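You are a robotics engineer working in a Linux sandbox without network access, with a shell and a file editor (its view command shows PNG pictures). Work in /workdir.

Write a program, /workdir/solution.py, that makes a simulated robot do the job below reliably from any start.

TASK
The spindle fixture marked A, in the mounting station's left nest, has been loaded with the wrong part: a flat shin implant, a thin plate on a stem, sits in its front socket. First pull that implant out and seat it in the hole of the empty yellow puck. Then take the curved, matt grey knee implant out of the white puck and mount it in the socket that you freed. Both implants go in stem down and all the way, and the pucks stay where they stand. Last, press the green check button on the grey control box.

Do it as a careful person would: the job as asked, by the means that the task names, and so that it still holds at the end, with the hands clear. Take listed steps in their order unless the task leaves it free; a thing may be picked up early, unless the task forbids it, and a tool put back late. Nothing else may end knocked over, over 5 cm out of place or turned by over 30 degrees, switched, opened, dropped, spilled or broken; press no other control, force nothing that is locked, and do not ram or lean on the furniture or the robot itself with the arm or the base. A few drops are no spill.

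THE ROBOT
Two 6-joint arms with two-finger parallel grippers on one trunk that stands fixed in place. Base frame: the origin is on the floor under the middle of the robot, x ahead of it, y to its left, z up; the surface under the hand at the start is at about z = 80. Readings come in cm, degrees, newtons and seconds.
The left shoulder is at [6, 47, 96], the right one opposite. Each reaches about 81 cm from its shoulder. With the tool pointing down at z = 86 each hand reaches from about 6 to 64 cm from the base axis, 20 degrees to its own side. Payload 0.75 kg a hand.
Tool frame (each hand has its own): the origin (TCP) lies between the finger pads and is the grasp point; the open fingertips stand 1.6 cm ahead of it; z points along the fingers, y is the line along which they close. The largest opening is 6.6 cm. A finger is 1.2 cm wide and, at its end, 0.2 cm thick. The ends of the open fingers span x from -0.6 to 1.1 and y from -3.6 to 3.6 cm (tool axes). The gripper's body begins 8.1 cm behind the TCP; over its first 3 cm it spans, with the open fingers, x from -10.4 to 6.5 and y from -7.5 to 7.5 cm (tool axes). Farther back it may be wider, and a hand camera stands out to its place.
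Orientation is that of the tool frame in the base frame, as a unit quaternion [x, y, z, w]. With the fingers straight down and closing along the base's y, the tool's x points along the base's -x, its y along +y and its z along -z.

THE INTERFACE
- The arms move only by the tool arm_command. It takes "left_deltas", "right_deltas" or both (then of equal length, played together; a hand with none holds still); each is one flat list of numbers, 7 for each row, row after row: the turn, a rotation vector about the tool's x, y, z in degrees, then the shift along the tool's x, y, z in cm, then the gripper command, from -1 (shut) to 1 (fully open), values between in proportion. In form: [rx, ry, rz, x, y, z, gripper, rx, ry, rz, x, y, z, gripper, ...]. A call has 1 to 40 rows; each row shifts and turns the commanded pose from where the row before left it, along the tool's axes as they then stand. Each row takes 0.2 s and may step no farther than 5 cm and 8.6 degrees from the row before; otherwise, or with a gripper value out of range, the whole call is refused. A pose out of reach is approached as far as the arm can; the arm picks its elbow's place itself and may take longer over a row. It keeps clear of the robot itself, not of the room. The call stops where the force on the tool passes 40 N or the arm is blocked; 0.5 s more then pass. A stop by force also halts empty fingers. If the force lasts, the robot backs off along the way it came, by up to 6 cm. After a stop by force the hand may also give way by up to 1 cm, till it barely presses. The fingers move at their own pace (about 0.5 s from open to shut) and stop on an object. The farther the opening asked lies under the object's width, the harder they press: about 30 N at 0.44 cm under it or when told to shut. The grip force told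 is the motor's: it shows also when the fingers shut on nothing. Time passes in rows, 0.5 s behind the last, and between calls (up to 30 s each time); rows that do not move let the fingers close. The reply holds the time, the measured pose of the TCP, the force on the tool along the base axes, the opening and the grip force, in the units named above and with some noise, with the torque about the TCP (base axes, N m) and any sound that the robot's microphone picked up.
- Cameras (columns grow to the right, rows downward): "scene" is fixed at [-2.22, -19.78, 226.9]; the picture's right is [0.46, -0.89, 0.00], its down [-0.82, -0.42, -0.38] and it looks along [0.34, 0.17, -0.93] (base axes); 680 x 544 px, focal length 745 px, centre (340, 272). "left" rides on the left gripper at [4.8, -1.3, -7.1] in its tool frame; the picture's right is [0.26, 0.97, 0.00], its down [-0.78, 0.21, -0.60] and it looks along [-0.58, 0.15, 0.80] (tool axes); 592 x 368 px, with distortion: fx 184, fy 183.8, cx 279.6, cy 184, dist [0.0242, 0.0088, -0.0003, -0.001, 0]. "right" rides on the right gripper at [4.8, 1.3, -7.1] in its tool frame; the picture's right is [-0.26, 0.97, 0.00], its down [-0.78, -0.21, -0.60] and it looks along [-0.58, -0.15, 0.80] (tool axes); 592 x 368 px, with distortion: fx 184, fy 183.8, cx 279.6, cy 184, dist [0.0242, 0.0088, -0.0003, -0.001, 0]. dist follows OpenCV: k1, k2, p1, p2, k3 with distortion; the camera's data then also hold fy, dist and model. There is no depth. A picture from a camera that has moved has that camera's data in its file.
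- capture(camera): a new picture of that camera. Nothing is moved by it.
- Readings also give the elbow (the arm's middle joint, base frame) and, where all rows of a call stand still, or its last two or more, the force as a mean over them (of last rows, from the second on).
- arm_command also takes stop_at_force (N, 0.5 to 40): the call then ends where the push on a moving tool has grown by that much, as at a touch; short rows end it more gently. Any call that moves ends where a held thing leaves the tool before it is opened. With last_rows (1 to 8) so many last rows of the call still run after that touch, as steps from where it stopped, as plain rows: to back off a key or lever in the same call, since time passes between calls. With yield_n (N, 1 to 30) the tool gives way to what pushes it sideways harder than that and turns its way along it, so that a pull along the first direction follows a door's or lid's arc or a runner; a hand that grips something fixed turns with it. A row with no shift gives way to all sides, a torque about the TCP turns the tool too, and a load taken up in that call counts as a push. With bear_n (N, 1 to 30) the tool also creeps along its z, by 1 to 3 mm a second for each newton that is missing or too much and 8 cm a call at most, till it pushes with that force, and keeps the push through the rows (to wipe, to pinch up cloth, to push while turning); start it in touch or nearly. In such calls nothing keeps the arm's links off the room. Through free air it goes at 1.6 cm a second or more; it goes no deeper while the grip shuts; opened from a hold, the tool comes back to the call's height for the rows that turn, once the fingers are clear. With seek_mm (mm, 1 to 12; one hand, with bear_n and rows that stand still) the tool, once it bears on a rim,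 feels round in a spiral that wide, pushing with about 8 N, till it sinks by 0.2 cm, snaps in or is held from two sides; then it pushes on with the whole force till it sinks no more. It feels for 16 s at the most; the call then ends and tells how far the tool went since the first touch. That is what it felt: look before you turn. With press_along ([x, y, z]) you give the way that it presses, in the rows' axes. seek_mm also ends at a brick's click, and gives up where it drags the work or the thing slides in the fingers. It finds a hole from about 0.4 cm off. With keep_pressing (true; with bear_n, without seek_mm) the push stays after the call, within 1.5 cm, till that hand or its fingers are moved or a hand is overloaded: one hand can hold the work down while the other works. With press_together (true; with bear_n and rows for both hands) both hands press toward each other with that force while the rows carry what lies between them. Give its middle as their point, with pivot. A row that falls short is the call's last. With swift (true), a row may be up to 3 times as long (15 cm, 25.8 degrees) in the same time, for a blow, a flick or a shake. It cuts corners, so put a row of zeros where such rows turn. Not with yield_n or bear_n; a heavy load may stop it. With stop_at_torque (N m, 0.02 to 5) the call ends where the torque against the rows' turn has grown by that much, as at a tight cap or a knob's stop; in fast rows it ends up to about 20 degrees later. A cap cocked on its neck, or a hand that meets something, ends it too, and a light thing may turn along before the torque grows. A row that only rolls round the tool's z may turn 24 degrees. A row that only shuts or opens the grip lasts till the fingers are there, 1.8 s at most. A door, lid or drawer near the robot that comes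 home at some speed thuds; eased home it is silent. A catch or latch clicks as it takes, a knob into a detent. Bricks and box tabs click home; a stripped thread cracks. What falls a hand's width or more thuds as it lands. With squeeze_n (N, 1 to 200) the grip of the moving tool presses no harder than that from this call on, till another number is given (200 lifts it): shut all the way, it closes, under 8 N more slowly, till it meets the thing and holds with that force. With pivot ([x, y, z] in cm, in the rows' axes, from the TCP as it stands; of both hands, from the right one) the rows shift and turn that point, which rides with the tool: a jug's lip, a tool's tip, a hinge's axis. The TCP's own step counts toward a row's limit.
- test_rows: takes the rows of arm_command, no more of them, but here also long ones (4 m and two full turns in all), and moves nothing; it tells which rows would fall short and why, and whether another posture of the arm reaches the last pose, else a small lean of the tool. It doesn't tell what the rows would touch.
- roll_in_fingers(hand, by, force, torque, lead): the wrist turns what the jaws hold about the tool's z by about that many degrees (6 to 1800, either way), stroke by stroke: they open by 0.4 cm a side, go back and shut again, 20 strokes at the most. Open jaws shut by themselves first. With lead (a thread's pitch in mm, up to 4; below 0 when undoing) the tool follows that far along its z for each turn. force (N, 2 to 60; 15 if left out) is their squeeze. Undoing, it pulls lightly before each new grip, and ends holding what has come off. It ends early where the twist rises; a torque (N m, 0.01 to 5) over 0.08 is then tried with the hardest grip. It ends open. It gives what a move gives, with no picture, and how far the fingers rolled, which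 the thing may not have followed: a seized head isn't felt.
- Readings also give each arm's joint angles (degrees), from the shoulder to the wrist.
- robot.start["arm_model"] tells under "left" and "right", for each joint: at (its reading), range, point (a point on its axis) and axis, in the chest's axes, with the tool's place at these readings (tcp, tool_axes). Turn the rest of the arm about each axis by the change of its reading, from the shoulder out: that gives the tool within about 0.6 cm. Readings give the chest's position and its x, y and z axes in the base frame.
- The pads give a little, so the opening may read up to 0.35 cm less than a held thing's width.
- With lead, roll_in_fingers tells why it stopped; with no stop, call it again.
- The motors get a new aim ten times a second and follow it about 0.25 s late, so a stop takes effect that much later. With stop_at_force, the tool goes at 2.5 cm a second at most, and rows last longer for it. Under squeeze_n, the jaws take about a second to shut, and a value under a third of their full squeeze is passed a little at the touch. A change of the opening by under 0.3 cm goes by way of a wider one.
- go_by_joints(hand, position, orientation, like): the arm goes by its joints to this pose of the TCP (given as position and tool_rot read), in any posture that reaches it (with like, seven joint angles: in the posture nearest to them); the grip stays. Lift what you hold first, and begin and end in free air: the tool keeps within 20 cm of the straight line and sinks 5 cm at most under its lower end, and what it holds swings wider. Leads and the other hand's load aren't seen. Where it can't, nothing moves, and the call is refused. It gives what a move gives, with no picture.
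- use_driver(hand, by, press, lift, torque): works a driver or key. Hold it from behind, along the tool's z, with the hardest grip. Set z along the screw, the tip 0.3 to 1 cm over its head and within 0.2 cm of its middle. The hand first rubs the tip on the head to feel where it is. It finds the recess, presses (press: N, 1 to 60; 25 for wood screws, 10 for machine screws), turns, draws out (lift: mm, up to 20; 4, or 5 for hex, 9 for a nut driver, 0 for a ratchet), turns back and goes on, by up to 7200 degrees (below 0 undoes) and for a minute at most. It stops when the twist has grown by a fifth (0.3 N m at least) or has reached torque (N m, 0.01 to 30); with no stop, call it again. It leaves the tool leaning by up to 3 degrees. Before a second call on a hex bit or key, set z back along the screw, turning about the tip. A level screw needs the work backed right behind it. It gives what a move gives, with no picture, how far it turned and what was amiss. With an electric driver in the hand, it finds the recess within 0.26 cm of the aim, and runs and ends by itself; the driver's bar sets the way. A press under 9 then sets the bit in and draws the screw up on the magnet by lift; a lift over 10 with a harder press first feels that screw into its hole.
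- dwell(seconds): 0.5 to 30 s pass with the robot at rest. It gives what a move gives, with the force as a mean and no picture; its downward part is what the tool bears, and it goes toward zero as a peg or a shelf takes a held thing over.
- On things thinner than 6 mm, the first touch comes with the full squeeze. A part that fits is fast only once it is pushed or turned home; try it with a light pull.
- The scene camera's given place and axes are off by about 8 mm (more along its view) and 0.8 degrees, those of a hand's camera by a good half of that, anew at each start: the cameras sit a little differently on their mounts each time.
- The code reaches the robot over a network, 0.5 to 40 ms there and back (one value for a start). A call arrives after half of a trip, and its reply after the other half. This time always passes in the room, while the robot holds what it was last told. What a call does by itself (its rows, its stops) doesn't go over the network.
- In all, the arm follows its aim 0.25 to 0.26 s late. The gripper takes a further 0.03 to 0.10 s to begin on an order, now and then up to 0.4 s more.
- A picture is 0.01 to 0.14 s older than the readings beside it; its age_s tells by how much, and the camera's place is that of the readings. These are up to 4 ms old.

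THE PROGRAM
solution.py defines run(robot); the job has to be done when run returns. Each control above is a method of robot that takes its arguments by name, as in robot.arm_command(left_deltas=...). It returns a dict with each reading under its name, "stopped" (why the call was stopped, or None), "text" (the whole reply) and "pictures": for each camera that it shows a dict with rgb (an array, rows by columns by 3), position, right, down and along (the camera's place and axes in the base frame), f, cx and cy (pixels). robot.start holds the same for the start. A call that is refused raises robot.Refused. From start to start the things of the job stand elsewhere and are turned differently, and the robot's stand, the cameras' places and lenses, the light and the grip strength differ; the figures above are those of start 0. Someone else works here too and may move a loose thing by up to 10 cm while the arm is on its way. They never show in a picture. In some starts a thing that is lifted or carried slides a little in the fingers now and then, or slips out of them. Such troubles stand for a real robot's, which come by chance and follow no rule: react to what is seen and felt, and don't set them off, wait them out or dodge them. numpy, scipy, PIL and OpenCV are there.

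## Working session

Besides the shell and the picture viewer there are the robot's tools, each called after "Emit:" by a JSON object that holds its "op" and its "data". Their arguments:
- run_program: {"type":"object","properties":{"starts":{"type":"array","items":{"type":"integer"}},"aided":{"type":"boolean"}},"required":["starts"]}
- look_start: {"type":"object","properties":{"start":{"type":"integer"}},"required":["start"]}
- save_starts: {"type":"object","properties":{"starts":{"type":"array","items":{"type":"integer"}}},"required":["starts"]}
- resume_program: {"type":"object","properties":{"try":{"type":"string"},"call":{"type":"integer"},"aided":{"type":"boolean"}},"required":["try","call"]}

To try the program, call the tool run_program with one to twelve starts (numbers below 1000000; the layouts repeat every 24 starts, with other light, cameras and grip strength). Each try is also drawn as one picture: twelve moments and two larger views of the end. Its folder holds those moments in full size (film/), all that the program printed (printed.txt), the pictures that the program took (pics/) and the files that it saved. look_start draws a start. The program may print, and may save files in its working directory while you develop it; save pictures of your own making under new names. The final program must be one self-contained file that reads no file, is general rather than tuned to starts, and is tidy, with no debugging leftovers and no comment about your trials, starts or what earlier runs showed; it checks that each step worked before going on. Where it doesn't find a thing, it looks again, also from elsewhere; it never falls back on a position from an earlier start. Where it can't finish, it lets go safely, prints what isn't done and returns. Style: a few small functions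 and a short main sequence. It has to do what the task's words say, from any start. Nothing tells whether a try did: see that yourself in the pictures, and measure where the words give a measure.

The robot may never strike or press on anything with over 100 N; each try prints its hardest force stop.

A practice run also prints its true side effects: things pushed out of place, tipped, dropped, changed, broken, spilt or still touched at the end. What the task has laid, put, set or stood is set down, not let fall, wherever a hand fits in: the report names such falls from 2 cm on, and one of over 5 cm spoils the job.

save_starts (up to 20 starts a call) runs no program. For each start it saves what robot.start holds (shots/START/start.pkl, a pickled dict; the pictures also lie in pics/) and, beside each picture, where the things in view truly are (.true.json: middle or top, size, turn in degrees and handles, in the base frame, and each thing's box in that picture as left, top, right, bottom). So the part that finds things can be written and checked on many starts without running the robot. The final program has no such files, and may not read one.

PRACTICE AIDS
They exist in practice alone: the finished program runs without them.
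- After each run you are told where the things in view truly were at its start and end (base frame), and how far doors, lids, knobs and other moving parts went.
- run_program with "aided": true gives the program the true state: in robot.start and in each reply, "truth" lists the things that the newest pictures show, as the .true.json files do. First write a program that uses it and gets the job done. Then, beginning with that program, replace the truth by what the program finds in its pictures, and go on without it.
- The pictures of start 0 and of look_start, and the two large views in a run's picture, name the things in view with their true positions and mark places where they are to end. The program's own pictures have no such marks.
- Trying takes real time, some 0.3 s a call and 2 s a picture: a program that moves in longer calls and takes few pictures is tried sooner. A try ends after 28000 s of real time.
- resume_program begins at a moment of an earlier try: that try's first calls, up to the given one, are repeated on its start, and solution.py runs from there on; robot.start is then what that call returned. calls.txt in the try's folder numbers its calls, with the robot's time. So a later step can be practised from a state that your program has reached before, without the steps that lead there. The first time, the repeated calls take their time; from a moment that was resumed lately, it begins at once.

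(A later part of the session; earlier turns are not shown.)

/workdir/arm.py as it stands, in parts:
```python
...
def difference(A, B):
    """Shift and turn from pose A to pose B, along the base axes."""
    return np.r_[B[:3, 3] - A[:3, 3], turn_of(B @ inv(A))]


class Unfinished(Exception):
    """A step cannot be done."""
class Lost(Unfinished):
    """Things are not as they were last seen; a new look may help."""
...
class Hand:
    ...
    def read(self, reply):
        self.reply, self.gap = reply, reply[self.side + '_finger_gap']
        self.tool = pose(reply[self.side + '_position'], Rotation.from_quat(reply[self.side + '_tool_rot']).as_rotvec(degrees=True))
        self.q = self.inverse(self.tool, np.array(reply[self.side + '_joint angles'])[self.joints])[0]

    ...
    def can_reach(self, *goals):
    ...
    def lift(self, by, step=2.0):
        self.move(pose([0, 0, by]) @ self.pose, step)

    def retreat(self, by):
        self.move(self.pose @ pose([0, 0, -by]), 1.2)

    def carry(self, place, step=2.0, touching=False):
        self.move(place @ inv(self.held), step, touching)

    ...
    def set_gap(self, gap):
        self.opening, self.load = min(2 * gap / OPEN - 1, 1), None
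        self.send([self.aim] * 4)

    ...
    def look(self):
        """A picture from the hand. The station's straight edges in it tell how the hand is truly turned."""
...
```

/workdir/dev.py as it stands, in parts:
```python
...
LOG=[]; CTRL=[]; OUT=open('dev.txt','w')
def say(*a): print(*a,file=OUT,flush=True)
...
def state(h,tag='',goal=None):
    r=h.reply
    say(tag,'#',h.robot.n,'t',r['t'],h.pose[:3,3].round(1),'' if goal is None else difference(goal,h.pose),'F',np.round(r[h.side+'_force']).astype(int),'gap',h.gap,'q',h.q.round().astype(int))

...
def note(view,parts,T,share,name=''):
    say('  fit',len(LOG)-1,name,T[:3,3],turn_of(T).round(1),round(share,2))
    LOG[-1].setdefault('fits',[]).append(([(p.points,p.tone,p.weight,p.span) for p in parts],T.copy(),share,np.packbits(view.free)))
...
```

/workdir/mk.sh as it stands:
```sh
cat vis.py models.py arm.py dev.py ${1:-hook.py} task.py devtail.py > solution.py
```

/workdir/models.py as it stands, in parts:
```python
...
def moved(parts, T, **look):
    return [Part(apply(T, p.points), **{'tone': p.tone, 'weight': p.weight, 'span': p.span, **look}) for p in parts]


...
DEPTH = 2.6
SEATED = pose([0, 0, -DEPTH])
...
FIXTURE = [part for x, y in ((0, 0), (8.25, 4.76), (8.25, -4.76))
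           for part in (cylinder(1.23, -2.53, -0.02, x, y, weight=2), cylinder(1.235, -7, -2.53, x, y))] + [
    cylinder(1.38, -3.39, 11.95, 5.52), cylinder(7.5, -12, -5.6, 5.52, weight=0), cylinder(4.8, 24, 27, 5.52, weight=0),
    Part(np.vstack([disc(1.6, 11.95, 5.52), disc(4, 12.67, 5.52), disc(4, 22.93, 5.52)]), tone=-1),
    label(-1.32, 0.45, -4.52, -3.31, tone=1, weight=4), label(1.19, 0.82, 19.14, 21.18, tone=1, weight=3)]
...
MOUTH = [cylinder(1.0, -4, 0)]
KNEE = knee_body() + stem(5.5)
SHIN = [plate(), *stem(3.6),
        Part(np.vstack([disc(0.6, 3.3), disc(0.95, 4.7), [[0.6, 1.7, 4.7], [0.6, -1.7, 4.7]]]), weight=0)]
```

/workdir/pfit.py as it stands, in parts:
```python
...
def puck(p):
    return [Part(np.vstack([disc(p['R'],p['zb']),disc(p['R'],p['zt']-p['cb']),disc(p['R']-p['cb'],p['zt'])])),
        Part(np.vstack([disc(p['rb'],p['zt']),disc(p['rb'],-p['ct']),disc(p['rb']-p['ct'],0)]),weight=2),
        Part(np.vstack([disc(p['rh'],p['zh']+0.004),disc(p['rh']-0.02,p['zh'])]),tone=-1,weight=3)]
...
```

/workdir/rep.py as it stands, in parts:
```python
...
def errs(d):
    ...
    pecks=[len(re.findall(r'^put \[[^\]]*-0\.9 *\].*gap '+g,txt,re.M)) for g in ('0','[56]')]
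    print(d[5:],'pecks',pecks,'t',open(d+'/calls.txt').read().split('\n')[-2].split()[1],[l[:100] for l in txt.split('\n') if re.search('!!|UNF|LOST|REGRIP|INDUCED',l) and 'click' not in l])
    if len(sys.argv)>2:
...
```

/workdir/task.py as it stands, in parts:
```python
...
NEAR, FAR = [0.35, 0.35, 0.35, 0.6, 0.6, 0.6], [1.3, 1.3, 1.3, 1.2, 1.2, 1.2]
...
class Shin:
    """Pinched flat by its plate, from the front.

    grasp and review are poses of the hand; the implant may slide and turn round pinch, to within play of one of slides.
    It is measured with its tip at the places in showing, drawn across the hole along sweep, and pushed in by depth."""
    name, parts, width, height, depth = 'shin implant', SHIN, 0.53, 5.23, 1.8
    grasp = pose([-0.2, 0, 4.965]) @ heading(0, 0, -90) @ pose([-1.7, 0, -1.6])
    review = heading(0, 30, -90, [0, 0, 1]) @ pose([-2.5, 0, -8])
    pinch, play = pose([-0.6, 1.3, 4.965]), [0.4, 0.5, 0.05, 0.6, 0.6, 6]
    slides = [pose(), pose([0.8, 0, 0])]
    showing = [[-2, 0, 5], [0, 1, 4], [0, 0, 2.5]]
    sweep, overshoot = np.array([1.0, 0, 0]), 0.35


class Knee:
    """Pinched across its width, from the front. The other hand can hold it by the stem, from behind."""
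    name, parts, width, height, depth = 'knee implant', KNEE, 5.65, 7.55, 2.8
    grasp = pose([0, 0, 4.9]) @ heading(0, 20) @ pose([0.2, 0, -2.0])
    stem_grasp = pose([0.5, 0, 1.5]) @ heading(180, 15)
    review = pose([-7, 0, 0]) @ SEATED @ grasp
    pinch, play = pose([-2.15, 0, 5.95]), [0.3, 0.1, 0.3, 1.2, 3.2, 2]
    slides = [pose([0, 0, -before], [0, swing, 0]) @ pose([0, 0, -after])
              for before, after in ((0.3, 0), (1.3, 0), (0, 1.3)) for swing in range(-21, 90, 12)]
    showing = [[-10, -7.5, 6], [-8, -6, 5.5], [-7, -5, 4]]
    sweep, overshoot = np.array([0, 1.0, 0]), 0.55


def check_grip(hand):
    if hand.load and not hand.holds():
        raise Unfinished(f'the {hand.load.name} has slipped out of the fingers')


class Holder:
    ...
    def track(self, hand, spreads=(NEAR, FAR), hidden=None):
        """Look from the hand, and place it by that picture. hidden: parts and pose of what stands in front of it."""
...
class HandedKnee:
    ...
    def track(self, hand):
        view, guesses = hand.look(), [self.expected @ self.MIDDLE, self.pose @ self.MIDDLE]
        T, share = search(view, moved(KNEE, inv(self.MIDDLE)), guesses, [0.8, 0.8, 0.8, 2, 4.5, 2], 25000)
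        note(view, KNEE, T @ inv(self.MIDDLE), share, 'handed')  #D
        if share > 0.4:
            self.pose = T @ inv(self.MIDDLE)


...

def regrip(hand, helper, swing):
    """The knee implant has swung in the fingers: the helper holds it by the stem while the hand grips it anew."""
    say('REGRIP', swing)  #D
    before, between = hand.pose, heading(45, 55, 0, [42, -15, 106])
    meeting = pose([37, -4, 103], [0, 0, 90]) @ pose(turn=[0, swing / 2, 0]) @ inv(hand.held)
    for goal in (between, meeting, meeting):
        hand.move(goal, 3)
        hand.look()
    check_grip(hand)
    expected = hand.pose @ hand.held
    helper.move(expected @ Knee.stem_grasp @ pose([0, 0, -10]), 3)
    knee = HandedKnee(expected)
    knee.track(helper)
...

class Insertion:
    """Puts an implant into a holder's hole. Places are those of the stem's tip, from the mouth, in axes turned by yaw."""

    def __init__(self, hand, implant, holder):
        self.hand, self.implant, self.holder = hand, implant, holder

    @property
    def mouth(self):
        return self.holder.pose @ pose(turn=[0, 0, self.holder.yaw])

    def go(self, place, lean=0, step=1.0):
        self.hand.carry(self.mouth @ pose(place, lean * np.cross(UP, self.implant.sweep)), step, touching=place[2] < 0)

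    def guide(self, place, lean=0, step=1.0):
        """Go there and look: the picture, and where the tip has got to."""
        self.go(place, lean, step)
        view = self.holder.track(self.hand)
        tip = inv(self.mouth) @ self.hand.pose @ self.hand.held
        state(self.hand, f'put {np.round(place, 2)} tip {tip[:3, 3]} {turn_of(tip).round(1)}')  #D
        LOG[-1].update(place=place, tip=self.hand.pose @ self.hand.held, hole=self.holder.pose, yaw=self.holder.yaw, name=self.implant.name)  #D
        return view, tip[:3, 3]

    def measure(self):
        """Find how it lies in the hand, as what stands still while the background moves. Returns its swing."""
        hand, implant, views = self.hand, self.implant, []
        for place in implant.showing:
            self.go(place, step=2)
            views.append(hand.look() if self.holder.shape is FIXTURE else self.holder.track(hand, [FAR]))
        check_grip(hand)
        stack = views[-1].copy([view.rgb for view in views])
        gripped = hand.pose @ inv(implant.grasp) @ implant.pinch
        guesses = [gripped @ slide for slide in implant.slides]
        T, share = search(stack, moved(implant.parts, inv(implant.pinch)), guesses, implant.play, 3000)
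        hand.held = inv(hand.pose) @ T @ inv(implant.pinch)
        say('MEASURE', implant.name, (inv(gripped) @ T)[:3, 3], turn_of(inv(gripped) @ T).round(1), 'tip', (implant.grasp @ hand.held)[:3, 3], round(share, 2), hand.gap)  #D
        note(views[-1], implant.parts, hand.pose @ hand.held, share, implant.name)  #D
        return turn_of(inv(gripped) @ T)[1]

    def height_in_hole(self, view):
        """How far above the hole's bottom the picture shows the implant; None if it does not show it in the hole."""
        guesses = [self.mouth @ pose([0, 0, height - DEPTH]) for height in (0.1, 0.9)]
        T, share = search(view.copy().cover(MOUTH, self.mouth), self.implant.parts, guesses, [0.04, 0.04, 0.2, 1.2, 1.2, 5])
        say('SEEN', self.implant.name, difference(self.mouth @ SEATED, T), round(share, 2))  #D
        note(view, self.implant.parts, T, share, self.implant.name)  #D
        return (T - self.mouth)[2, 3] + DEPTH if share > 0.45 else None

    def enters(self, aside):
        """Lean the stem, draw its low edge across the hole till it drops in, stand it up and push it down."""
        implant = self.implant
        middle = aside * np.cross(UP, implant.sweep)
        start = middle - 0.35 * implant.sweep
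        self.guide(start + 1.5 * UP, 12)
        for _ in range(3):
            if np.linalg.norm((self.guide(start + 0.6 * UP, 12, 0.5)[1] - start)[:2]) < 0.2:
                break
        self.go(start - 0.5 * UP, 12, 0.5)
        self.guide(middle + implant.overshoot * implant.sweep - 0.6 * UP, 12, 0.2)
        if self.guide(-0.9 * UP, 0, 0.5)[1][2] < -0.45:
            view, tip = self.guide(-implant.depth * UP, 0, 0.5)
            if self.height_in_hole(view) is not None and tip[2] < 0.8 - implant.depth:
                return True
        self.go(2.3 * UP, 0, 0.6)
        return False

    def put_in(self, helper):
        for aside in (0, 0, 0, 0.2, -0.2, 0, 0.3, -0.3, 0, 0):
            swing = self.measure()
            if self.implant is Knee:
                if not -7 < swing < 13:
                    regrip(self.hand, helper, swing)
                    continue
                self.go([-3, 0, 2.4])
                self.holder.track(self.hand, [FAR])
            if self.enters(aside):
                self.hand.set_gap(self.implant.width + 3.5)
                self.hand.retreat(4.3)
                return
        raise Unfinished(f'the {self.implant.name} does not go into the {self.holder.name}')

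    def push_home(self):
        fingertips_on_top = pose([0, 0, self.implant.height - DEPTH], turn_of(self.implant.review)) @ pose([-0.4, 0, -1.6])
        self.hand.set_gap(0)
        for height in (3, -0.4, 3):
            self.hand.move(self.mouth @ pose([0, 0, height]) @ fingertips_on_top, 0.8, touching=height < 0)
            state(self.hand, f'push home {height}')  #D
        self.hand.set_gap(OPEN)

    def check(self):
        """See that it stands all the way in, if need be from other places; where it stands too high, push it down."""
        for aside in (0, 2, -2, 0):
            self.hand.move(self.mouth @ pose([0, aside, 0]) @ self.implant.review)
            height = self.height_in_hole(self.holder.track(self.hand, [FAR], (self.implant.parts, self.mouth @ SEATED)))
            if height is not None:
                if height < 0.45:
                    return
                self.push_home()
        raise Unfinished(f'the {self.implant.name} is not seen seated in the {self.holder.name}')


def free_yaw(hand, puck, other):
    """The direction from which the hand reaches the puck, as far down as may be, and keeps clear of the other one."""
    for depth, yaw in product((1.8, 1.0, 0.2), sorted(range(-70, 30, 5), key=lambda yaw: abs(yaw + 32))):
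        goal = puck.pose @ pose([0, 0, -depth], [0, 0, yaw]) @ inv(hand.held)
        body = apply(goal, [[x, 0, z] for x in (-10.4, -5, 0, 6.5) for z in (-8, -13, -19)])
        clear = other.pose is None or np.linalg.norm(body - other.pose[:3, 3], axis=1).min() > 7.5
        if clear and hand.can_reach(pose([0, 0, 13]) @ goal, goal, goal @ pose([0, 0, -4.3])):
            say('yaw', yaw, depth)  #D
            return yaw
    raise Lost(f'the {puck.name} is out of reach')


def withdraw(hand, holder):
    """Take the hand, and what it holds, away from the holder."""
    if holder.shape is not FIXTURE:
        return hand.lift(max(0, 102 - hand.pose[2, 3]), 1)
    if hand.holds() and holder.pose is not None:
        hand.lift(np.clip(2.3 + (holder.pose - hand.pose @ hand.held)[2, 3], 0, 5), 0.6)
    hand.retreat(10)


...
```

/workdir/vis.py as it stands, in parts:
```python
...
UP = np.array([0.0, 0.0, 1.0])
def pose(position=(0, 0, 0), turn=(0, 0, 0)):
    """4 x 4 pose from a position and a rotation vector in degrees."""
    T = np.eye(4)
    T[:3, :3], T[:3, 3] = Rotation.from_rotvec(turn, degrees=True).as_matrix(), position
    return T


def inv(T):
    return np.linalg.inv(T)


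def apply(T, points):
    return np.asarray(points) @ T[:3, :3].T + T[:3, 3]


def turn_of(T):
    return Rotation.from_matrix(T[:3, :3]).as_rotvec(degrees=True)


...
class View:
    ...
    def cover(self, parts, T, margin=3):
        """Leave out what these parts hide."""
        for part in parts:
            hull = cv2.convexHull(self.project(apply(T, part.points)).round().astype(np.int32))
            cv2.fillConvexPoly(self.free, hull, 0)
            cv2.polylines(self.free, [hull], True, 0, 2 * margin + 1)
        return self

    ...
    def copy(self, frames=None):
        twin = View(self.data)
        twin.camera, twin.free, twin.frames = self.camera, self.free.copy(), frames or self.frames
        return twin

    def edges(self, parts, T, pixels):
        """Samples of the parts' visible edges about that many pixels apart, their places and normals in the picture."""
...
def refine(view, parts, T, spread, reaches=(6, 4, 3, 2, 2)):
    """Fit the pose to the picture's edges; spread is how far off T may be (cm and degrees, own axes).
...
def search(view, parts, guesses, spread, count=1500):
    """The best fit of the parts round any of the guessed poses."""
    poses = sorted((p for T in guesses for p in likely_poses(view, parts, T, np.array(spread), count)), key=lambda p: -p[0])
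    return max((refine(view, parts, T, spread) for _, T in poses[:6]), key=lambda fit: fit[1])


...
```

```bash
cd /workdir && python - <<'E'
s=open('task.py').read()
old=s[s.index("def free_yaw"):s.index("def withdraw")]
new='''def free_yaw(hand, puck, other):
    """The direction from which the hand reaches the puck with most room to spare, and keeps clear of the other one."""
    for spare, yaw in product((1, 0, -1), sorted(range(-70, 30, 5), key=lambda yaw: abs(yaw + 32))):
        goal = puck.pose @ pose([0, 0, -Shin.depth - spare], [0, 0, yaw]) @ inv(hand.held)
        body = apply(goal, [[x, 0, z] for x in (-10.4, -5, 0, 6.5) for z in (-8, -13, -19)])
        clear = other.pose is None or np.linalg.norm(body - other.pose[:3, 3], axis=1).min() > 7.5
        if clear and hand.can_reach(pose([0, 0, 13]) @ goal, goal, goal @ pose([0, 0, -4.3 - spare])):
            say('yaw', yaw, spare)  #D
            return yaw
    raise Lost(f'the {puck.name} is out of reach')


'''
s=s.replace(old,new)
old=s[s.index("class Insertion"):s.index("    def push_home")]
new='''class Insertion:
    """Puts an implant into a holder's hole. Places are those of the stem's tip, from the mouth, in axes turned by yaw."""
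    LEAN = 12

    def __init__(self, hand, implant, holder):
        self.hand, self.implant, self.holder = hand, implant, holder
        self.round_pinch = moved(implant.parts, inv(implant.pinch))

    @property
    def mouth(self):
        return self.holder.pose @ pose(turn=[0, 0, self.holder.yaw])

    @property
    def tip(self):
        return (inv(self.mouth) @ self.hand.pose @ self.hand.held)[:3, 3]

    @property
    def swung(self):
        return self.implant is Knee and not -7 < swing_in(self.hand) < 13

    def go(self, place, lean=0, step=1.0):
        self.hand.carry(self.mouth @ pose(place, lean * np.cross(UP, self.implant.sweep)), step, touching=place[2] < 0)

    def guide(self, place, lean=0, step=0.5):
        self.go(place, lean, step)
        view = self.holder.track(self.hand)
        state(self.hand, f'put {np.round(place, 2)} tip {self.tip} {turn_of(inv(self.mouth) @ self.hand.pose @ self.hand.held).round(1)}')  #D
        LOG[-1].update(place=place, tip=self.hand.pose @ self.hand.held, hole=self.holder.pose, yaw=self.holder.yaw, name=self.implant.name)  #D
        return view

    def measure(self):
        """Find how it lies in the hand, as what stands still while the background moves."""
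        hand, implant, views = self.hand, self.implant, []
        for place in implant.showing:
            self.go(place, step=2)
            views.append(hand.look() if self.holder.shape is FIXTURE else self.holder.track(hand, [FAR]))
        check_grip(hand)
        stack = views[-1].copy([view.rgb for view in views])
        gripped = hand.pose @ inv(implant.grasp) @ implant.pinch
        T, _ = search(stack, self.round_pinch, [gripped @ slide for slide in implant.slides], implant.play, 3000)
        share = _  #D
        hand.held = inv(hand.pose) @ T @ inv(implant.pinch)
        say('MEASURE', implant.name, (inv(gripped) @ T)[:3, 3], turn_of(inv(gripped) @ T).round(1), 'tip', (implant.grasp @ hand.held)[:3, 3], round(share, 2), hand.gap)  #D
        note(views[-1], implant.parts, hand.pose @ hand.held, share, implant.name)  #D

    def follows_slide(self, view):
        """If it has slid in the fingers since it was measured, place it anew; False where that won't do."""
        hand, pinch = self.hand, self.implant.pinch
        before = hand.pose @ hand.held @ pinch
        T, share = search(view, self.round_pinch, [before], self.implant.play)
        if share < 0.18 + refine(view, self.round_pinch, before, np.divide(NEAR, 5), (2, 2))[1]:
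            return True
        hand.held = inv(hand.pose) @ T @ inv(pinch)
        say('SLID', self.implant.name, (inv(before) @ T)[:3, 3], turn_of(inv(before) @ T).round(1), round(share, 2))  #D
        return share > 0.6 and not self.swung

    def lines_up(self, place):
        """Hover with the leaning stem just over this place."""
        for height in (1.5, 0.6, 0.6, 0.6, 0.6):
            if not self.follows_slide(self.guide(place + height * UP, self.LEAN, 1 if height > 1 else 0.5)):
                return False
            if height < 1 and np.linalg.norm((self.tip - place)[:2]) < 0.2:
                break
        return True

    def height_in_hole(self, view):
        """How far above the hole's bottom the picture shows the implant; None if it does not show it in the hole."""
        guesses = [self.mouth @ pose([0, 0, height - DEPTH]) for height in (0.1, 0.9)]
        T, share = search(view.copy().cover(MOUTH, self.mouth), self.implant.parts, guesses, [0.04, 0.04, 0.2, 1.2, 1.2, 5])
        say('SEEN', self.implant.name, difference(self.mouth @ SEATED, T), round(share, 2))  #D
        note(view, self.implant.parts, T, share, self.implant.name)  #D
        return (T - self.mouth)[2, 3] + DEPTH if share > self.implant.shown else None

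    def enters(self, aside):
        """Lean the stem, draw its low edge across the hole till it drops in, stand it up and push it down."""
        implant = self.implant
        middle = aside * np.cross(UP, implant.sweep)
        start = middle - 0.35 * implant.sweep
        if not self.lines_up(start):
            return False
        self.go(start - 0.5 * UP, self.LEAN, 0.5)
        self.guide(middle + implant.overshoot * implant.sweep - 0.6 * UP, self.LEAN, 0.2)
        self.guide(-0.9 * UP)
        if self.tip[2] > -0.45:
            return False
        return self.height_in_hole(self.guide(-implant.depth * UP)) is not None and self.tip[2] < 0.8 - implant.depth

    def put_in(self, helper):
        for aside in (0, 0, 0, 0.2, -0.2) * 2 + (0, 0.3, -0.3) * 2:
            self.measure()
            if self.swung:
                regrip(self.hand, helper)
                continue
            if self.holder.shape is FIXTURE:
                self.go([-3, 0, 2.4])
                self.holder.track(self.hand, [FAR])
            if self.enters(aside):
                self.hand.set_gap(self.implant.width + 3.5)
                return self.hand.retreat(4.3)
            self.hand.lift(max(2.3 - self.tip[2], 0.5), 0.6)
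        raise Unfinished(f'the {self.implant.name} does not go into the {self.holder.name}')

'''
s=s.replace(old,new)
s=s.replace('''def regrip(hand, helper, swing):
    """The knee implant has swung in the fingers: the helper holds it by the stem while the hand grips it anew."""
    say('REGRIP', swing)  #D
''','''def swing_in(hand):
    """By how many degrees the knee implant has swung between the fingers since it was gripped."""
    return turn_of(Knee.grasp @ hand.held)[1]


def regrip(hand, helper):
    """The helper holds the knee implant by the stem while the hand grips it anew."""
    say('REGRIP', swing_in(hand))  #D
''').replace("pose(turn=[0, swing / 2, 0])","pose(turn=[0, swing_in(hand) / 2, 0])")
s=s.replace("""    name, parts, width, height, depth = 'shin implant', SHIN, 0.53, 5.23, 1.8
""","""    name, parts, shown = 'shin implant', SHIN, 0.45
    width, height, depth = 0.53, 5.23, 1.8
""").replace("""    name, parts, width, height, depth = 'knee implant', KNEE, 5.65, 7.55, 2.8
""","""    name, parts, shown = 'knee implant', KNEE, 0.58
    width, height, depth = 5.65, 7.55, 2.8
""").replace('''    grasp and review are poses of the hand;''','''    It counts as seen where a picture has more than the share shown of its edges.
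    grasp and review are poses of the hand;''')
open('task.py','w').write(s)
s=open('rep.py').read()
s=s.replace("REGRIP|INDUCED","REGRIP|INDUCED|SLID")
open('rep.py','w').write(s)
E
sh mk.sh && python -c "import solution" ; rm -f dev.txt
```

```text
(no output)
```

Emit:
{"op": "run_program", "data": {"starts": [31,42,34,35,36,37], "aided": true}}

```text
start 31: the program ran to its end; ended at 162 s after 121 calls; force stops 0; side effects: none; picture: runs/035_start31/film.png
truly, at the start (base frame, cm): flat shin implant middle [69.4, -19.0, 105.6], turned -90.0 degrees; yellow puck socket top [34.9, -28.9, 82.0], turned 142.0 degrees; matt knee implant middle [44.0, -11.0, 85.9], turned -90.0 degrees; check button middle [61.7, 35.0, 86.8], slid to -0.0 (shut 0.0, open 0.5); carrier puck middle [34.9, -28.9, 82.3], turned 142.0 degrees; emergency stop button middle [62.7, 52.8, 88.7], slid to 0.0 (shut 0.0, open 0.9); nest selector switch middle [62.0, 46.5, 87.1], turned to -40.0 degrees (shut -40.0, open 40.0); turn button middle [61.7, 40.5, 86.8], slid to -0.0 (shut 0.0, open 0.5)
truly, at the end (base frame, cm): flat shin implant middle [35.0, -29.0, 84.6], turned -138.0 degrees; matt knee implant middle [69.4, -19.0, 106.9], turned -81.0 degrees; check button middle [61.7, 35.0, 86.8], slid to -0.0 (shut 0.0, open 0.5); emergency stop button middle [62.7, 52.8, 88.7], slid to 0.0 (shut 0.0, open 0.9); nest selector switch middle [62.0, 46.5, 87.1], turned to -40.0 degrees (shut -40.0, open 40.0); turn button middle [61.7, 40.5, 86.8], slid to -0.0 (shut 0.0, open 0.5); carrier puck middle [35.0, -29.2, 82.3], turned 142.0 degrees
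truly, parts that move: check button slides from 0 (shut) to 5 (open) mm: -0 at the start, -0 to 5 on the way, -0 at the end; emergency stop button slides from 0 (shut) to 9 (open) mm: 0 at the start, 0 to 0 on the way, 0 at the end; nest selector switch turns from -40 (shut) to 40 (open) degrees: -40 at the start, -40 to -40 on the way, -40 at the end; turn button slides from 0 (shut) to 5 (open) mm: -0 at the start, -0 to -0 on the way, -0 at the end; left turning nest turns from 0 (shut) to 360 (open) degrees: -0 at the start, -0 to -0 on the way, -0 at the end; right turning nest turns from 0 (shut) to 360 (open) degrees: 0 at the start, 0 to 0 on the way, 0 at the end; middle table drawer slides from 0 (shut) to 380 (open) mm: 0 at the start, 0 to 0 on the way, 0 at the end; hold-down plate slides from 0 (shut) to 80 (open) mm: -0 at the start, -0 to -0 on the way, -0 at the end

start 42: the program ran to its end; ended at 208 s after 149 calls; force stops 0; side effects: none; picture: runs/035_start42/film.png
truly, at the start (base frame, cm): flat shin implant middle [69.4, -14.0, 105.6], turned -90.0 degrees; yellow puck socket top [37.0, -26.7, 82.0], turned 56.0 degrees; matt knee implant middle [44.0, -6.0, 85.9], turned -90.0 degrees; fixture A socket 1 top [69.5, -14.0, 103.0], turned -90.0 degrees; check button middle [61.7, 40.0, 86.8], slid to -0.0 (shut 0.0, open 0.5); carrier puck middle [37.0, -26.7, 82.3], turned 56.0 degrees; turn button middle [61.7, 45.5, 86.8], slid to -0.0 (shut 0.0, open 0.5); nest selector switch middle [62.0, 51.5, 87.1], turned to -40.0 degrees (shut -40.0, open 40.0); emergency stop button middle [62.7, 57.8, 88.7], slid to 0.0 (shut 0.0, open 0.9)
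truly, at the end (base frame, cm): flat shin implant middle [36.8, -26.7, 84.6], turned -114.0 degrees; matt knee implant middle [69.4, -14.0, 106.9], turned -80.0 degrees; check button middle [61.7, 40.0, 86.8], slid to -0.0 (shut 0.0, open 0.5); carrier puck middle [37.0, -26.8, 82.3], turned 56.0 degrees; turn button middle [61.7, 45.5, 86.8], slid to -0.0 (shut 0.0, open 0.5); nest selector switch middle [62.0, 51.5, 87.1], turned to -40.0 degrees (shut -40.0, open 40.0); emergency stop button middle [62.7, 57.8, 88.7], slid to 0.0 (shut 0.0, open 0.9)
truly, parts that move: check button slides from 0 (shut) to 5 (open) mm: -0 at the start, -0 to 5 on the way, -0 at the end; turn button slides from 0 (shut) to 5 (open) mm: -0 at the start, -0 to -0 on the way, -0 at the end; nest selector switch turns from -40 (shut) to 40 (open) degrees: -40 at the start, -40 to -40 on the way, -40 at the end; emergency stop button slides from 0 (shut) to 9 (open) mm: 0 at the start, 0 to 0 on the way, 0 at the end; left turning nest turns from 0 (shut) to 360 (open) degrees: -0 at the start, -0 to -0 on the way, -0 at the end; right turning nest turns from 0 (shut) to 360 (open) degrees: 0 at the start, 0 to 0 on the way, 0 at the end; hold-down plate slides from 0 (shut) to 80 (open) mm: -0 at the start, -0 to -0 on the way, -0 at the end; middle table drawer slides from 0 (shut) to 380 (open) mm: 0 at the start, 0 to 0 on the way, 0 at the end

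start 34: the program ran to its end; ended at 150 s after 105 calls; force stops 0; side effects: none; picture: runs/035_start34/film.png
truly, at the start (base frame, cm): flat shin implant middle [69.4, -19.0, 105.6], turned -90.0 degrees; yellow puck socket top [45.6, -37.8, 82.0], turned -171.0 degrees; matt knee implant middle [44.0, -11.0, 85.9], turned -90.0 degrees; fixture A socket 1 top [69.5, -19.0, 103.0], turned -90.0 degrees; check button middle [61.7, 35.0, 86.8], slid to -0.0 (shut 0.0, open 0.5); carrier puck middle [45.6, -37.8, 82.3], turned -171.0 degrees; emergency stop button middle [62.7, 52.8, 88.7], slid to 0.0 (shut 0.0, open 0.9); nest selector switch middle [62.0, 46.5, 87.1], turned to -40.0 degrees (shut -40.0, open 40.0); turn button middle [61.7, 40.5, 86.8], slid to -0.0 (shut 0.0, open 0.5)
truly, at the end (base frame, cm): flat shin implant middle [45.6, -37.9, 84.6], turned -117.0 degrees; matt knee implant middle [69.4, -19.0, 106.9], turned -79.0 degrees; check button middle [61.7, 35.0, 86.8], slid to -0.0 (shut 0.0, open 0.5); carrier puck middle [45.7, -38.0, 82.3], turned -171.0 degrees; emergency stop button middle [62.7, 52.8, 88.7], slid to 0.0 (shut 0.0, open 0.9); nest selector switch middle [62.0, 46.5, 87.1], turned to -40.0 degrees (shut -40.0, open 40.0); turn button middle [61.7, 40.5, 86.8], slid to -0.0 (shut 0.0, open 0.5)
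truly, parts that move: check button slides from 0 (shut) to 5 (open) mm: -0 at the start, -0 to 5 on the way, -0 at the end; emergency stop button slides from 0 (shut) to 9 (open) mm: 0 at the start, 0 to 0 on the way, 0 at the end; nest selector switch turns from -40 (shut) to 40 (open) degrees: -40 at the start, -40 to -40 on the way, -40 at the end; turn button slides from 0 (shut) to 5 (open) mm: -0 at the start, -0 to -0 on the way, -0 at the end; left turning nest turns from 0 (shut) to 360 (open) degrees: -0 at the start, -0 to -0 on the way, -0 at the end; right turning nest turns from 0 (shut) to 360 (open) degrees: 0 at the start, 0 to 0 on the way, 0 at the end; hold-down plate slides from 0 (shut) to 80 (open) mm: -0 at the start, -0 to -0 on the way, -0 at the end; middle table drawer slides from 0 (shut) to 380 (open) mm: 0 at the start, 0 to 0 on the way, 0 at the end

start 35: the program ran to its end; ended at 183 s after 129 calls; force stops 0; side effects: none; picture: runs/035_start35/film.png
truly, at the start (base frame, cm): flat shin implant middle [69.4, -14.0, 105.6], turned -90.0 degrees; yellow puck socket top [41.5, -29.9, 82.0], turned 54.0 degrees; matt knee implant middle [44.0, -6.0, 85.9], turned -90.0 degrees; check button middle [61.7, 40.0, 86.8], slid to -0.0 (shut 0.0, open 0.5); carrier puck middle [41.5, -29.9, 82.3], turned 54.0 degrees; turn button middle [61.7, 45.5, 86.8], slid to -0.0 (shut 0.0, open 0.5); nest selector switch middle [62.0, 51.5, 87.1], turned to -40.0 degrees (shut -40.0, open 40.0); emergency stop button middle [62.7, 57.8, 88.7], slid to 0.0 (shut 0.0, open 0.9)
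truly, at the end (base frame, cm): flat shin implant middle [41.5, -29.9, 84.6], turned -123.0 degrees; yellow puck socket top [41.6, -30.0, 82.0], turned 54.0 degrees; matt knee implant middle [69.4, -14.0, 106.9], turned -81.0 degrees; fixture A socket 1 top [69.5, -14.0, 103.0], turned -90.0 degrees; check button middle [61.7, 40.0, 86.8], slid to -0.0 (shut 0.0, open 0.5); turn button middle [61.7, 45.5, 86.8], slid to -0.0 (shut 0.0, open 0.5); nest selector switch middle [62.0, 51.5, 87.1], turned to -40.0 degrees (shut -40.0, open 40.0); emergency stop button middle [62.7, 57.8, 88.7], slid to 0.0 (shut 0.0, open 0.9); carrier puck middle [41.6, -30.0, 82.3], turned 54.0 degrees
truly, parts that move: check button slides from 0 (shut) to 5 (open) mm: -0 at the start, -0 to 5 on the way, -0 at the end; turn button slides from 0 (shut) to 5 (open) mm: -0 at the start, -0 to -0 on the way, -0 at the end; nest selector switch turns from -40 (shut) to 40 (open) degrees: -40 at the start, -40 to -40 on the way, -40 at the end; emergency stop button slides from 0 (shut) to 9 (open) mm: 0 at the start, 0 to 0 on the way, 0 at the end; left turning nest turns from 0 (shut) to 360 (open) degrees: -0 at the start, -0 to -0 on the way, 0 at the end; right turning nest turns from 0 (shut) to 360 (open) degrees: 0 at the start, 0 to 0 on the way, 0 at the end; middle table drawer slides from 0 (shut) to 380 (open) mm: 0 at the start, 0 to 0 on the way, 0 at the end; hold-down plate slides from 0 (shut) to 80 (open) mm: -0 at the start, -0 to -0 on the way, -0 at the end

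start 36: the program ran to its end; ended at 148 s after 105 calls; force stops 0; side effects: none; picture: runs/035_start36/film.png
truly, at the start (base frame, cm): flat shin implant middle [69.4, -24.0, 105.6], turned -90.0 degrees; yellow puck socket top [42.0, -43.6, 82.0], turned 172.0 degrees; matt knee implant middle [44.0, -16.0, 85.9], turned -90.0 degrees; fixture A socket 1 top [69.5, -24.0, 103.0], turned -90.0 degrees; check button middle [61.7, 30.0, 86.8], slid to -0.0 (shut 0.0, open 0.5); carrier puck middle [42.0, -43.6, 82.3], turned 172.0 degrees; emergency stop button middle [62.7, 47.8, 88.7], slid to 0.0 (shut 0.0, open 0.9); nest selector switch middle [62.0, 41.5, 87.1], turned to -40.0 degrees (shut -40.0, open 40.0); turn button middle [61.7, 35.5, 86.8], slid to -0.0 (shut 0.0, open 0.5)
truly, at the end (base frame, cm): flat shin implant middle [41.8, -43.4, 84.6], turned -114.0 degrees; matt knee implant middle [69.4, -24.0, 106.9], turned -80.0 degrees; check button middle [61.7, 30.0, 86.8], slid to -0.0 (shut 0.0, open 0.5); carrier puck middle [41.9, -43.6, 82.3], turned 172.0 degrees; emergency stop button middle [62.7, 47.8, 88.7], slid to 0.0 (shut 0.0, open 0.9); nest selector switch middle [62.0, 41.5, 87.1], turned to -40.0 degrees (shut -40.0, open 40.0); turn button middle [61.7, 35.5, 86.8], slid to -0.0 (shut 0.0, open 0.5)
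truly, parts that move: check button slides from 0 (shut) to 5 (open) mm: -0 at the start, -0 to 5 on the way, -0 at the end; emergency stop button slides from 0 (shut) to 9 (open) mm: 0 at the start, 0 to 0 on the way, 0 at the end; nest selector switch turns from -40 (shut) to 40 (open) degrees: -40 at the start, -40 to -40 on the way, -40 at the end; turn button slides from 0 (shut) to 5 (open) mm: -0 at the start, -0 to -0 on the way, -0 at the end; left turning nest turns from 0 (shut) to 360 (open) degrees: -0 at the start, -0 to -0 on the way, -0 at the end; right turning nest turns from 0 (shut) to 360 (open) degrees: 0 at the start, 0 to 0 on the way, 0 at the end; middle table drawer slides from 0 (shut) to 380 (open) mm: 0 at the start, 0 to 0 on the way, 0 at the end; hold-down plate slides from 0 (shut) to 80 (open) mm: -0 at the start, -0 to -0 on the way, -0 at the end

start 37: the program ran to its end; ended at 148 s after 105 calls; force stops 0; side effects: none; picture: runs/035_start37/film.png
truly, at the start (base frame, cm): flat shin implant middle [69.4, -19.0, 105.6], turned -90.0 degrees; yellow puck socket top [48.8, -37.8, 82.0], turned 19.0 degrees; matt knee implant middle [44.0, -11.0, 85.9], turned -90.0 degrees; check button middle [61.7, 35.0, 86.8], slid to -0.0 (shut 0.0, open 0.5); carrier puck middle [48.8, -37.8, 82.3], turned 19.0 degrees; emergency stop button middle [62.7, 52.8, 88.7], slid to 0.0 (shut 0.0, open 0.9); nest selector switch middle [62.0, 46.5, 87.1], turned to -40.0 degrees (shut -40.0, open 40.0); turn button middle [61.7, 40.5, 86.8], slid to -0.0 (shut 0.0, open 0.5)
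truly, at the end (base frame, cm): flat shin implant middle [49.0, -37.6, 84.6], turned -119.0 degrees; yellow puck socket top [49.1, -37.7, 82.0], turned 19.0 degrees; matt knee implant middle [69.4, -19.0, 106.9], turned -80.0 degrees; fixture A socket 1 top [69.5, -19.0, 103.0], turned -90.0 degrees; check button middle [61.7, 35.0, 86.8], slid to -0.0 (shut 0.0, open 0.5); carrier puck middle [49.1, -37.7, 82.3], turned 19.0 degrees; emergency stop button middle [62.7, 52.8, 88.7], slid to 0.0 (shut 0.0, open 0.9); nest selector switch middle [62.0, 46.5, 87.1], turned to -40.0 degrees (shut -40.0, open 40.0); turn button middle [61.7, 40.5, 86.8], slid to -0.0 (shut 0.0, open 0.5)
truly, parts that move: check button slides from 0 (shut) to 5 (open) mm: -0 at the start, -0 to 5 on the way, -0 at the end; emergency stop button slides from 0 (shut) to 9 (open) mm: 0 at the start, 0 to 0 on the way, 0 at the end; nest selector switch turns from -40 (shut) to 40 (open) degrees: -40 at the start, -40 to -40 on the way, -40 at the end; turn button slides from 0 (shut) to 5 (open) mm: -0 at the start, -0 to -0 on the way, -0 at the end; left turning nest turns from 0 (shut) to 360 (open) degrees: -0 at the start, -0 to -0 on the way, -0 at the end; right turning nest turns from 0 (shut) to 360 (open) degrees: 0 at the start, 0 to 0 on the way, 0 at the end; hold-down plate slides from 0 (shut) to 80 (open) mm: -0 at the start, -0 to -0 on the way, -0 at the end; middle table drawer slides from 0 (shut) to 380 (open) mm: 0 at the start, 0 to 0 on the way, 0 at the end
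```

```bash
cd /workdir && python rep.py 035 v; grep -h "^yaw" runs/035_*/dev.txt | tr '\n' ';'
```

```text
035_start31 pecks [1, 1] t 162.3 ['SLID shin implant [ 0.06 -0.03  0.08] [ 0.6 -0.  -1.9] 0.58']
      MEASURE shin [ 0.02 0.07 -0.07] [ 0.4 0.4 -1.2] tip [-0.04 0.09 -0.08] 0.64 0.54
      MEASURE shin [ 0.36 -0.01 -0.07] [-0.1 0.8 5.4] tip [ 0.41 0.04 -0.08] 0.64 0.54
      SEEN shin [ 0. 0.05 0.88 0.22 3.74 10. ] 0.6
      SEEN shin [ 0.06 0.03 -0.2 0.73 2.76 -7.47] 0.73
      MEASURE knee [-0.07 -0. 0.08] [-0.4 -0.1 1.2] tip [-0.05 -0. 0.08] 0.78 5.62
      SEEN knee [-0.06 0.06 0.1 0.59 1.34 -2. ] 0.84
      SEEN knee [-0.05 -0.07 0.06 -0.08 -0.03 -2.56] 0.79
      shin 1 bias [ 0.04  0.01 -0.08] sd [0. 0. 0.] tilt 12.0
      knee 1 bias [0.05 0.06 0.18] sd [0. 0. 0.] tilt 12.0
035_start34 pecks [1, 1] t 150.3 []
      MEASURE shin [0.27 0.03 0.03] [ 0.3 1.2 -2.6] tip [0.11 0.03 0.01] 0.76 0.52
      SEEN shin [-0.06 0.08 0.98 -0.79 -0.25 4.19] 0.79
      SEEN shin [-0.02 0.01 -0.03 -0.45 1.07 0.15] 0.76
      MEASURE knee [-0.13 0.01 0.06] [-0.2 -0.4 -1. ] tip [-0.09 -0.05 0.08] 0.87 5.64
      SEEN knee [-0.05 -0.02 0.08 0.16 -0.22 -0.27] 0.9
      SEEN knee [ 0.01 -0.05 -0.12 -0.53 3.22 0.63] 0.75
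      shin 1 bias [0.11 0.05 0.  ] sd [0. 0. 0.] tilt 11.0
      knee 1 bias [0.05 0.06 0.15] sd [0. 0. 0.] tilt 12.0
035_start35 pecks [1, 2] t 182.7 ['SLID shin implant [0.34 0.38 0.05] [ 0.9  0.2 -7.6] 0.72']
      MEASURE shin [-0.17 -0.5 0.09] [-1.2 1. 9.9] tip [-0.04 -0.48 0.1 ] 0.63 0.52
      SEEN shin [-0.04 0. 0.91 -0.34 -0.05 3.9 ] 0.73
      SEEN shin [-0.07 -0. -0.03 -0.11 1.37 -5.43] 0.68
      MEASURE knee [-0.02 0.04 0.04] [ 0.2 -0.1 -0.8] tip [-0. 0.02 0.05] 0.87 5.63
      MEASURE knee [-0.09 -0.03 0.04] [-0.3 -0.7 1.2] tip [-0.02 -0.02 0.07] 0.85 5.63
      SEEN knee [-0.03 -0.09 0.1 0.8 0.91 -1.54] 0.77
      SEEN knee [ 0.02 0.02 0.09 0.24 -0.73 -0.67] 0.85
      shin 1 bias [0.15 0.05 0.  ] sd [0. 0. 0.] tilt 11.0
      knee 5 bias [ 0.02 -0.02  0.1 ] sd [0.04 0.03 0.04] tilt 12.0
035_start36 pecks [1, 1] t 148.2 []
      MEASURE shin [0.3 0.07 0.07] [-0.6 1.2 -6.4] tip [ 0.05 -0.03 0.08] 0.69 0.51
      SEEN shin [ 0.06 -0.01 0.22 -0.16 0.75 10.57] 0.63
      SEEN shin [ 0.04 0.07 -0.1 -0.88 2.08 -1.34] 0.64
      MEASURE knee [-0.06 0.01 0.09] [0.1 3.7 0.4] tip [-0.45 0.04 -0.03] 0.83 5.58
      SEEN knee [ 0.04 0.05 0.17 1.02 0.1 -1.47] 0.8
      SEEN knee [ 0.01 -0.05 -0.11 -0.77 3.48 0.05] 0.8
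      shin 1 bias [0.26 0.18 0.01] sd [0. 0. 0.] tilt 12.0
      knee 1 bias [0.01 0.06 0.1 ] sd [0. 0. 0.] tilt 12.0
035_start37 pecks [1, 1] t 148.2 []
      MEASURE shin [ 0.09 -0.04 0.01] [-0.2 0. -0.9] tip [ 0.07 -0.07 0.01] 0.77 0.49
      SEEN shin [-0.05 0.05 0.74 1.33 0.22 3.18] 0.73
      SEEN shin [-0.02 0.01 -0.02 -0.28 1.16 -1.15] 0.78
      MEASURE knee [-0.18 -0.03 0.16] [ 0.3 -0.6 -0.6] tip [-0.11 -0.02 0.18] 0.84 5.6
      SEEN knee [-0.02 0.04 0.1 0.66 -0.65 -0.64] 0.9
      SEEN knee [ 0.01 0.04 0.09 0.38 -0.82 -0.03] 0.88
      shin 1 bias [ 0.06 -0.07  0.  ] sd [0. 0. 0.] tilt 13.0
      knee 1 bias [0.11 0.01 0.11] sd [0. 0. 0.] tilt 12.0
035_start42 pecks [1, 3] t 208.0 ['   !! 45 arm_command ["right hand out of reach, approached as far as the arm can: row 4 (row 4: the ']
      MEASURE shin [0.18 0.09 0.12] [ 0.7 0.8 -5.4] tip [-0.01 0.11 0.09] 0.72 0.52
      SEEN shin [ 0.04 -0.01 0.84 0.15 -0.08 -2.64] 0.66
      SEEN shin [-0.04 0.04 -0.07 -1.08 2.45 -2.83] 0.58
      MEASURE knee [-0.02 -0. 0.15] [-0.5 -0.4 0.5] tip [ 0.03 -0.04 0.17] 0.84 5.63
      MEASURE knee [-0.01 0.03 0.16] [-0.4 0.1 -0.7] tip [-0.01 -0.04 0.16] 0.84 5.63
      MEASURE knee [-0.02 -0.03 0.17] [-0.6 0.7 0. ] tip [-0.1 -0.09 0.14] 0.84 5.63
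      SEEN knee [ 0.05 -0.01 0.13 -0.18 -0.26 -0.34] 0.81
      SEEN knee [-0.07 0.02 0.07 0.76 0.21 -2.17] 0.86
      shin 1 bias [ 0.13  0.14 -0.02] sd [0. 0. 0.] tilt 11.0
      knee 6 bias [ 0.03 -0.    0.1 ] sd [0.03 0.02 0.04] tilt 13.0
yaw -45 1;yaw -30 1;yaw -30 1;yaw -30 1;yaw -30 1;yaw -30 1;
```

```bash
cd /workdir && python - <<'E'
import rep
from rep import *
np.set_printoptions(suppress=True,linewidth=220,precision=2)
for s in (42,35):
    print(s); print('idx place(3) bias(3) truetilt esttilt truetip(3) esttip(3)')
    print(errs(f'runs/035_start{s}')['knee'])
E
grep "^put" runs/035_start42/dev.txt | tail -22 | cut -c1-200
```

```text
42
idx place(3) bias(3) truetilt esttilt truetip(3) esttip(3)
[[35.    0.   -0.35  1.5   0.06  0.06  0.08 12.   11.88 -0.01  0.51  1.7   0.09 -0.24  1.87]
 [36.    0.   -0.35  0.6  -0.01 -0.02  0.09 13.   12.75  0.1   0.59  0.    0.1  -0.29  0.19]
 [37.    0.    0.55 -0.6   0.06  0.05  0.16 12.   12.01  0.03  1.31  0.    0.15  0.55  0.25]
 [38.   -0.   -0.   -0.9   0.08  0.02  0.09  1.    0.86 -0.16  0.23  0.   -0.03  0.28  0.09]
 [43.    0.   -0.35  1.5   0.02  0.01  0.09 12.   11.96  0.19  0.48  1.5   0.21 -0.32  1.67]
 [44.    0.   -0.35  0.6   0.01 -0.02  0.04 12.   12.08  0.14  0.79 -0.2   0.13 -0.05 -0.07]
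 [45.    0.   -0.35  0.6   0.03 -0.01  0.07 12.   12.15  0.12  0.69 -0.1   0.14 -0.14  0.06]
 [46.    0.   -0.35  0.6   0.04  0.02  0.14 12.   12.28 -0.03  0.41  0.1  -0.01 -0.39  0.33]
 [47.    0.    0.55 -0.6   0.09 -0.01  0.15 12.   11.97 -0.19  1.25  0.   -0.03  0.44  0.23]
 [48.   -0.   -0.   -0.9   0.05 -0.01  0.13  1.    0.99 -0.34  0.36  0.   -0.24  0.4   0.13]
 [53.    0.   -0.35  1.5   0.   -0.08  0.1  12.   11.98  0.01  0.61  1.6   0.04 -0.28  1.79]
 [54.    0.   -0.35  0.6   0.08  0.01  0.13 12.   12.43  0.1   0.59  0.8   0.21 -0.24  1.02]
 [55.    0.   -0.35  0.6   0.03  0.01  0.15 12.   12.32  0.09  0.49  0.3   0.12 -0.33  0.54]
 [56.    0.    0.55 -0.6   0.02  0.03  0.12 12.   12.41  0.04  0.81 -0.5   0.08  0.   -0.28]
 [57.   -0.   -0.   -0.9   0.02 -0.02  0.17  3.    1.06  0.12  0.08 -2.1   0.07  0.03 -1.93]
 [58.   -0.   -0.   -2.8   0.05 -0.03  0.12  1.    0.21 -0.1   0.02 -2.6  -0.03 -0.02 -2.48]]
35
idx place(3) bias(3) truetilt esttilt truetip(3) esttip(3)
[[34.    0.   -0.35  1.5   0.04 -0.04  0.13 13.   12.51  0.17  0.38  1.4   0.23 -0.5   1.62]
 [35.    0.   -0.35  0.6   0.07  0.01  0.06 12.   12.21  0.04  0.81 -0.2   0.1  -0.01 -0.05]
 [36.    0.   -0.35  0.6   0.05 -0.03  0.08 12.   11.76 -0.08  0.72 -0.4  -0.09 -0.1  -0.24]
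 [37.    0.   -0.35  0.6   0.03 -0.    0.1  12.   12.13  0.17  0.38  0.3   0.21 -0.45  0.49]
 [38.    0.   -0.35  0.6   0.02 -0.    0.08 12.   12.38 -0.03  0.41  0.   -0.03 -0.43  0.17]
 [39.    0.    0.55 -0.6   0.02 -0.03  0.11 11.   11.43 -0.07  1.33  0.    0.    0.53  0.18]
 [40.   -0.   -0.   -0.9  -0.03  0.02  0.07  1.    1.12 -0.16  0.23  0.   -0.13  0.3   0.07]
 [45.    0.   -0.35  1.5  -0.09  0.02  0.12 12.   12.61  0.19  0.48  1.3   0.1  -0.36  1.51]
 [46.    0.   -0.35  0.6  -0.05 -0.09  0.17 12.   12.69  0.2   0.57 -0.1   0.13 -0.37  0.16]
 [47.    0.    0.55 -0.6   0.06  0.04  0.1  12.   12.33  0.04  0.81 -0.4   0.12  0.01 -0.21]
 [48.   -0.   -0.   -0.9  -0.01  0.02  0.11  3.    1.22  0.1  -0.02 -1.9   0.02 -0.04 -1.79]
 [49.   -0.   -0.   -2.8  -0.05  0.03  0.15  1.    0.23 -0.02 -0.1  -2.6  -0.06 -0.06 -2.45]]
put [-0.35  0.    1.5 ] tip [-0.31  0.05  1.87] [-0.3 12.1 -0.3] # 34 t 42.7 [ 36.7 -25.2  91.3]  F [  4  13 -10] gap 0.52 q [ 67  24 126 -81  81  59]
put [-0.35  0.    0.6 ] tip [-0.3   0.01  0.61] [ 0.  12.1 -0.4] # 36 t 45.1 [ 36.7 -25.3  90. ]  F [1 4 4] gap 0.52 q [ 67  26 126 -81  81  61]
put [ 0.35  0.   -0.6 ] tip [ 0.1   0.1  -0.52] [-0.3 12.3  0.6] # 39 t 48.9 [ 37.2 -25.4  88.8]  F [0 7 4] gap 0.52 q [ 66  28 126 -83  80  63]
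put [-0.  -0.  -0.9] tip [ 0.02  0.08 -1.11] [0.7 0.3 0.3] # 41 t 52.7 [ 36.1 -25.1  88.1]  F [-2 -6  6] gap 0.52 q [ 68  37 124 -85  92  71]
put [-0.  -0.  -1.8] tip [ 0.08  0.01 -1.76] [-0.   0.2  0.6] # 43 t 54.3 [ 36.1 -25.1  87.3]  F [ -3 -10   7] gap 0.52 q [ 68  39 124 -86  92  71]
put [ 0.   -0.35  1.5 ] tip [ 0.09 -0.24  1.87] [-11.9  -0.8  -0.6] # 81 t 106.3 [ 67.5 -14.  112.2]  F [-25 -22 -10] gap 5.63 q [ 36  38  47 -51  39  44]
put [ 0.   -0.35  0.6 ] tip [ 0.1  -0.29  0.19] [-12.7  -0.1  -0.1] # 83 t 108.8 [ 67.6 -13.9 110.6]  F [28 23  2] gap 5.63 q [ 36  38  49 -53  38  46]
put [ 0.    0.55 -0.6 ] tip [0.15 0.55 0.25] [-12.   -0.9  -0.2] # 86 t 113.1 [ 67.4 -13.2 110.6]  F [-11 -10  -2] gap 5.63 q [ 37  39  49 -54  38  48]
put [-0.  -0.  -0.9] tip [-0.03  0.28  0.09] [ 0.4 -0.8  0.8] # 88 t 116.9 [ 67.5 -14.6 110.6]  F [23 19  5] gap 5.63 q [ 34  34  56 -49  30  55]
put [ 0.   -0.35  1.5 ] tip [ 0.21 -0.32  1.67] [-12.   -0.1  -0.4] # 99 t 133.7 [ 67.7 -14.1 112. ]  F [-22 -18 -10] gap 5.63 q [ 36  38  47 -49  38  42]
put [ 0.   -0.35  0.6 ] tip [ 0.13 -0.05 -0.07] [-12.1   0.4   0.3] # 101 t 136.1 [ 67.6 -13.8 110.3]  F [26 21  1] gap 5.63 q [ 36  38  50 -51  36  45]
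put [ 0.   -0.35  0.6 ] tip [ 0.14 -0.14  0.06] [-12.1   0.3   0.4] # 103 t 138.2 [ 67.6 -13.9 110.5]  F [24 18 -2] gap 5.63 q [ 36  37  51 -51  36  45]
put [ 0.   -0.35  0.6 ] tip [-0.01 -0.39  0.33] [-12.3   0.3   0. ] # 105 t 139.9 [ 67.5 -14.2 110.7]  F [24 18 -2] gap 5.63 q [ 36  37  51 -51  36  45]
put [ 0.    0.55 -0.6 ] tip [-0.03  0.44  0.23] [-11.9  -0.9   0. ] # 108 t 144.2 [ 67.3 -13.4 110.6]  F [-22 -19  -8] gap 5.63 q [ 37  37  52 -55  36  49]
put [-0.  -0.  -0.9] tip [-0.24  0.4   0.13] [ 0.6 -0.8  0.6] # 110 t 148.1 [ 67.2 -14.6 110.6]  F [22 18  4] gap 5.63 q [ 34  33  58 -50  28  56]
put [ 0.   -0.35  1.5 ] tip [ 0.04 -0.28  1.79] [-12.   -0.5  -0.5] # 121 t 163.5 [ 67.5 -14.  112.1]  F [-24 -20 -11] gap 5.63 q [ 36  37  49 -53  38  46]
put [ 0.   -0.35  0.6 ] tip [ 0.21 -0.24  1.02] [-12.4  -0.5   0.1] # 123 t 166.0 [ 67.7 -13.9 111.4]  F [21 17  2] gap 5.63 q [ 36  37  50 -53  36  46]
put [ 0.   -0.35  0.6 ] tip [ 0.12 -0.33  0.54] [-12.3   0.    0.1] # 125 t 167.7 [ 67.6 -14.  110.9]  F [23 19  1] gap 5.63 q [ 36  37  51 -53  36  47]
put [ 0.    0.55 -0.6 ] tip [ 0.08  0.   -0.28] [-12.4  -0.3  -0.3] # 128 t 172.2 [ 67.5 -13.7 110.1]  F [-17 -16  -6] gap 5.63 q [ 36  38  52 -56  36  50]
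put [-0.  -0.  -0.9] tip [ 0.07  0.03 -1.93] [-0.4  1.   0.3] # 130 t 176.5 [ 67.8 -14.7 108.7]  F [24 16 -2] gap 5.63 q [ 34  35  58 -52  29  58]
put [-0.  -0.  -2.8] tip [-0.03 -0.02 -2.48] [-0.1 -0.2  0.3] # 132 t 178.2 [ 67.6 -14.8 108. ]  F [24 15  1] gap 5.63 q [ 34  35  61 -57  27  65]
```

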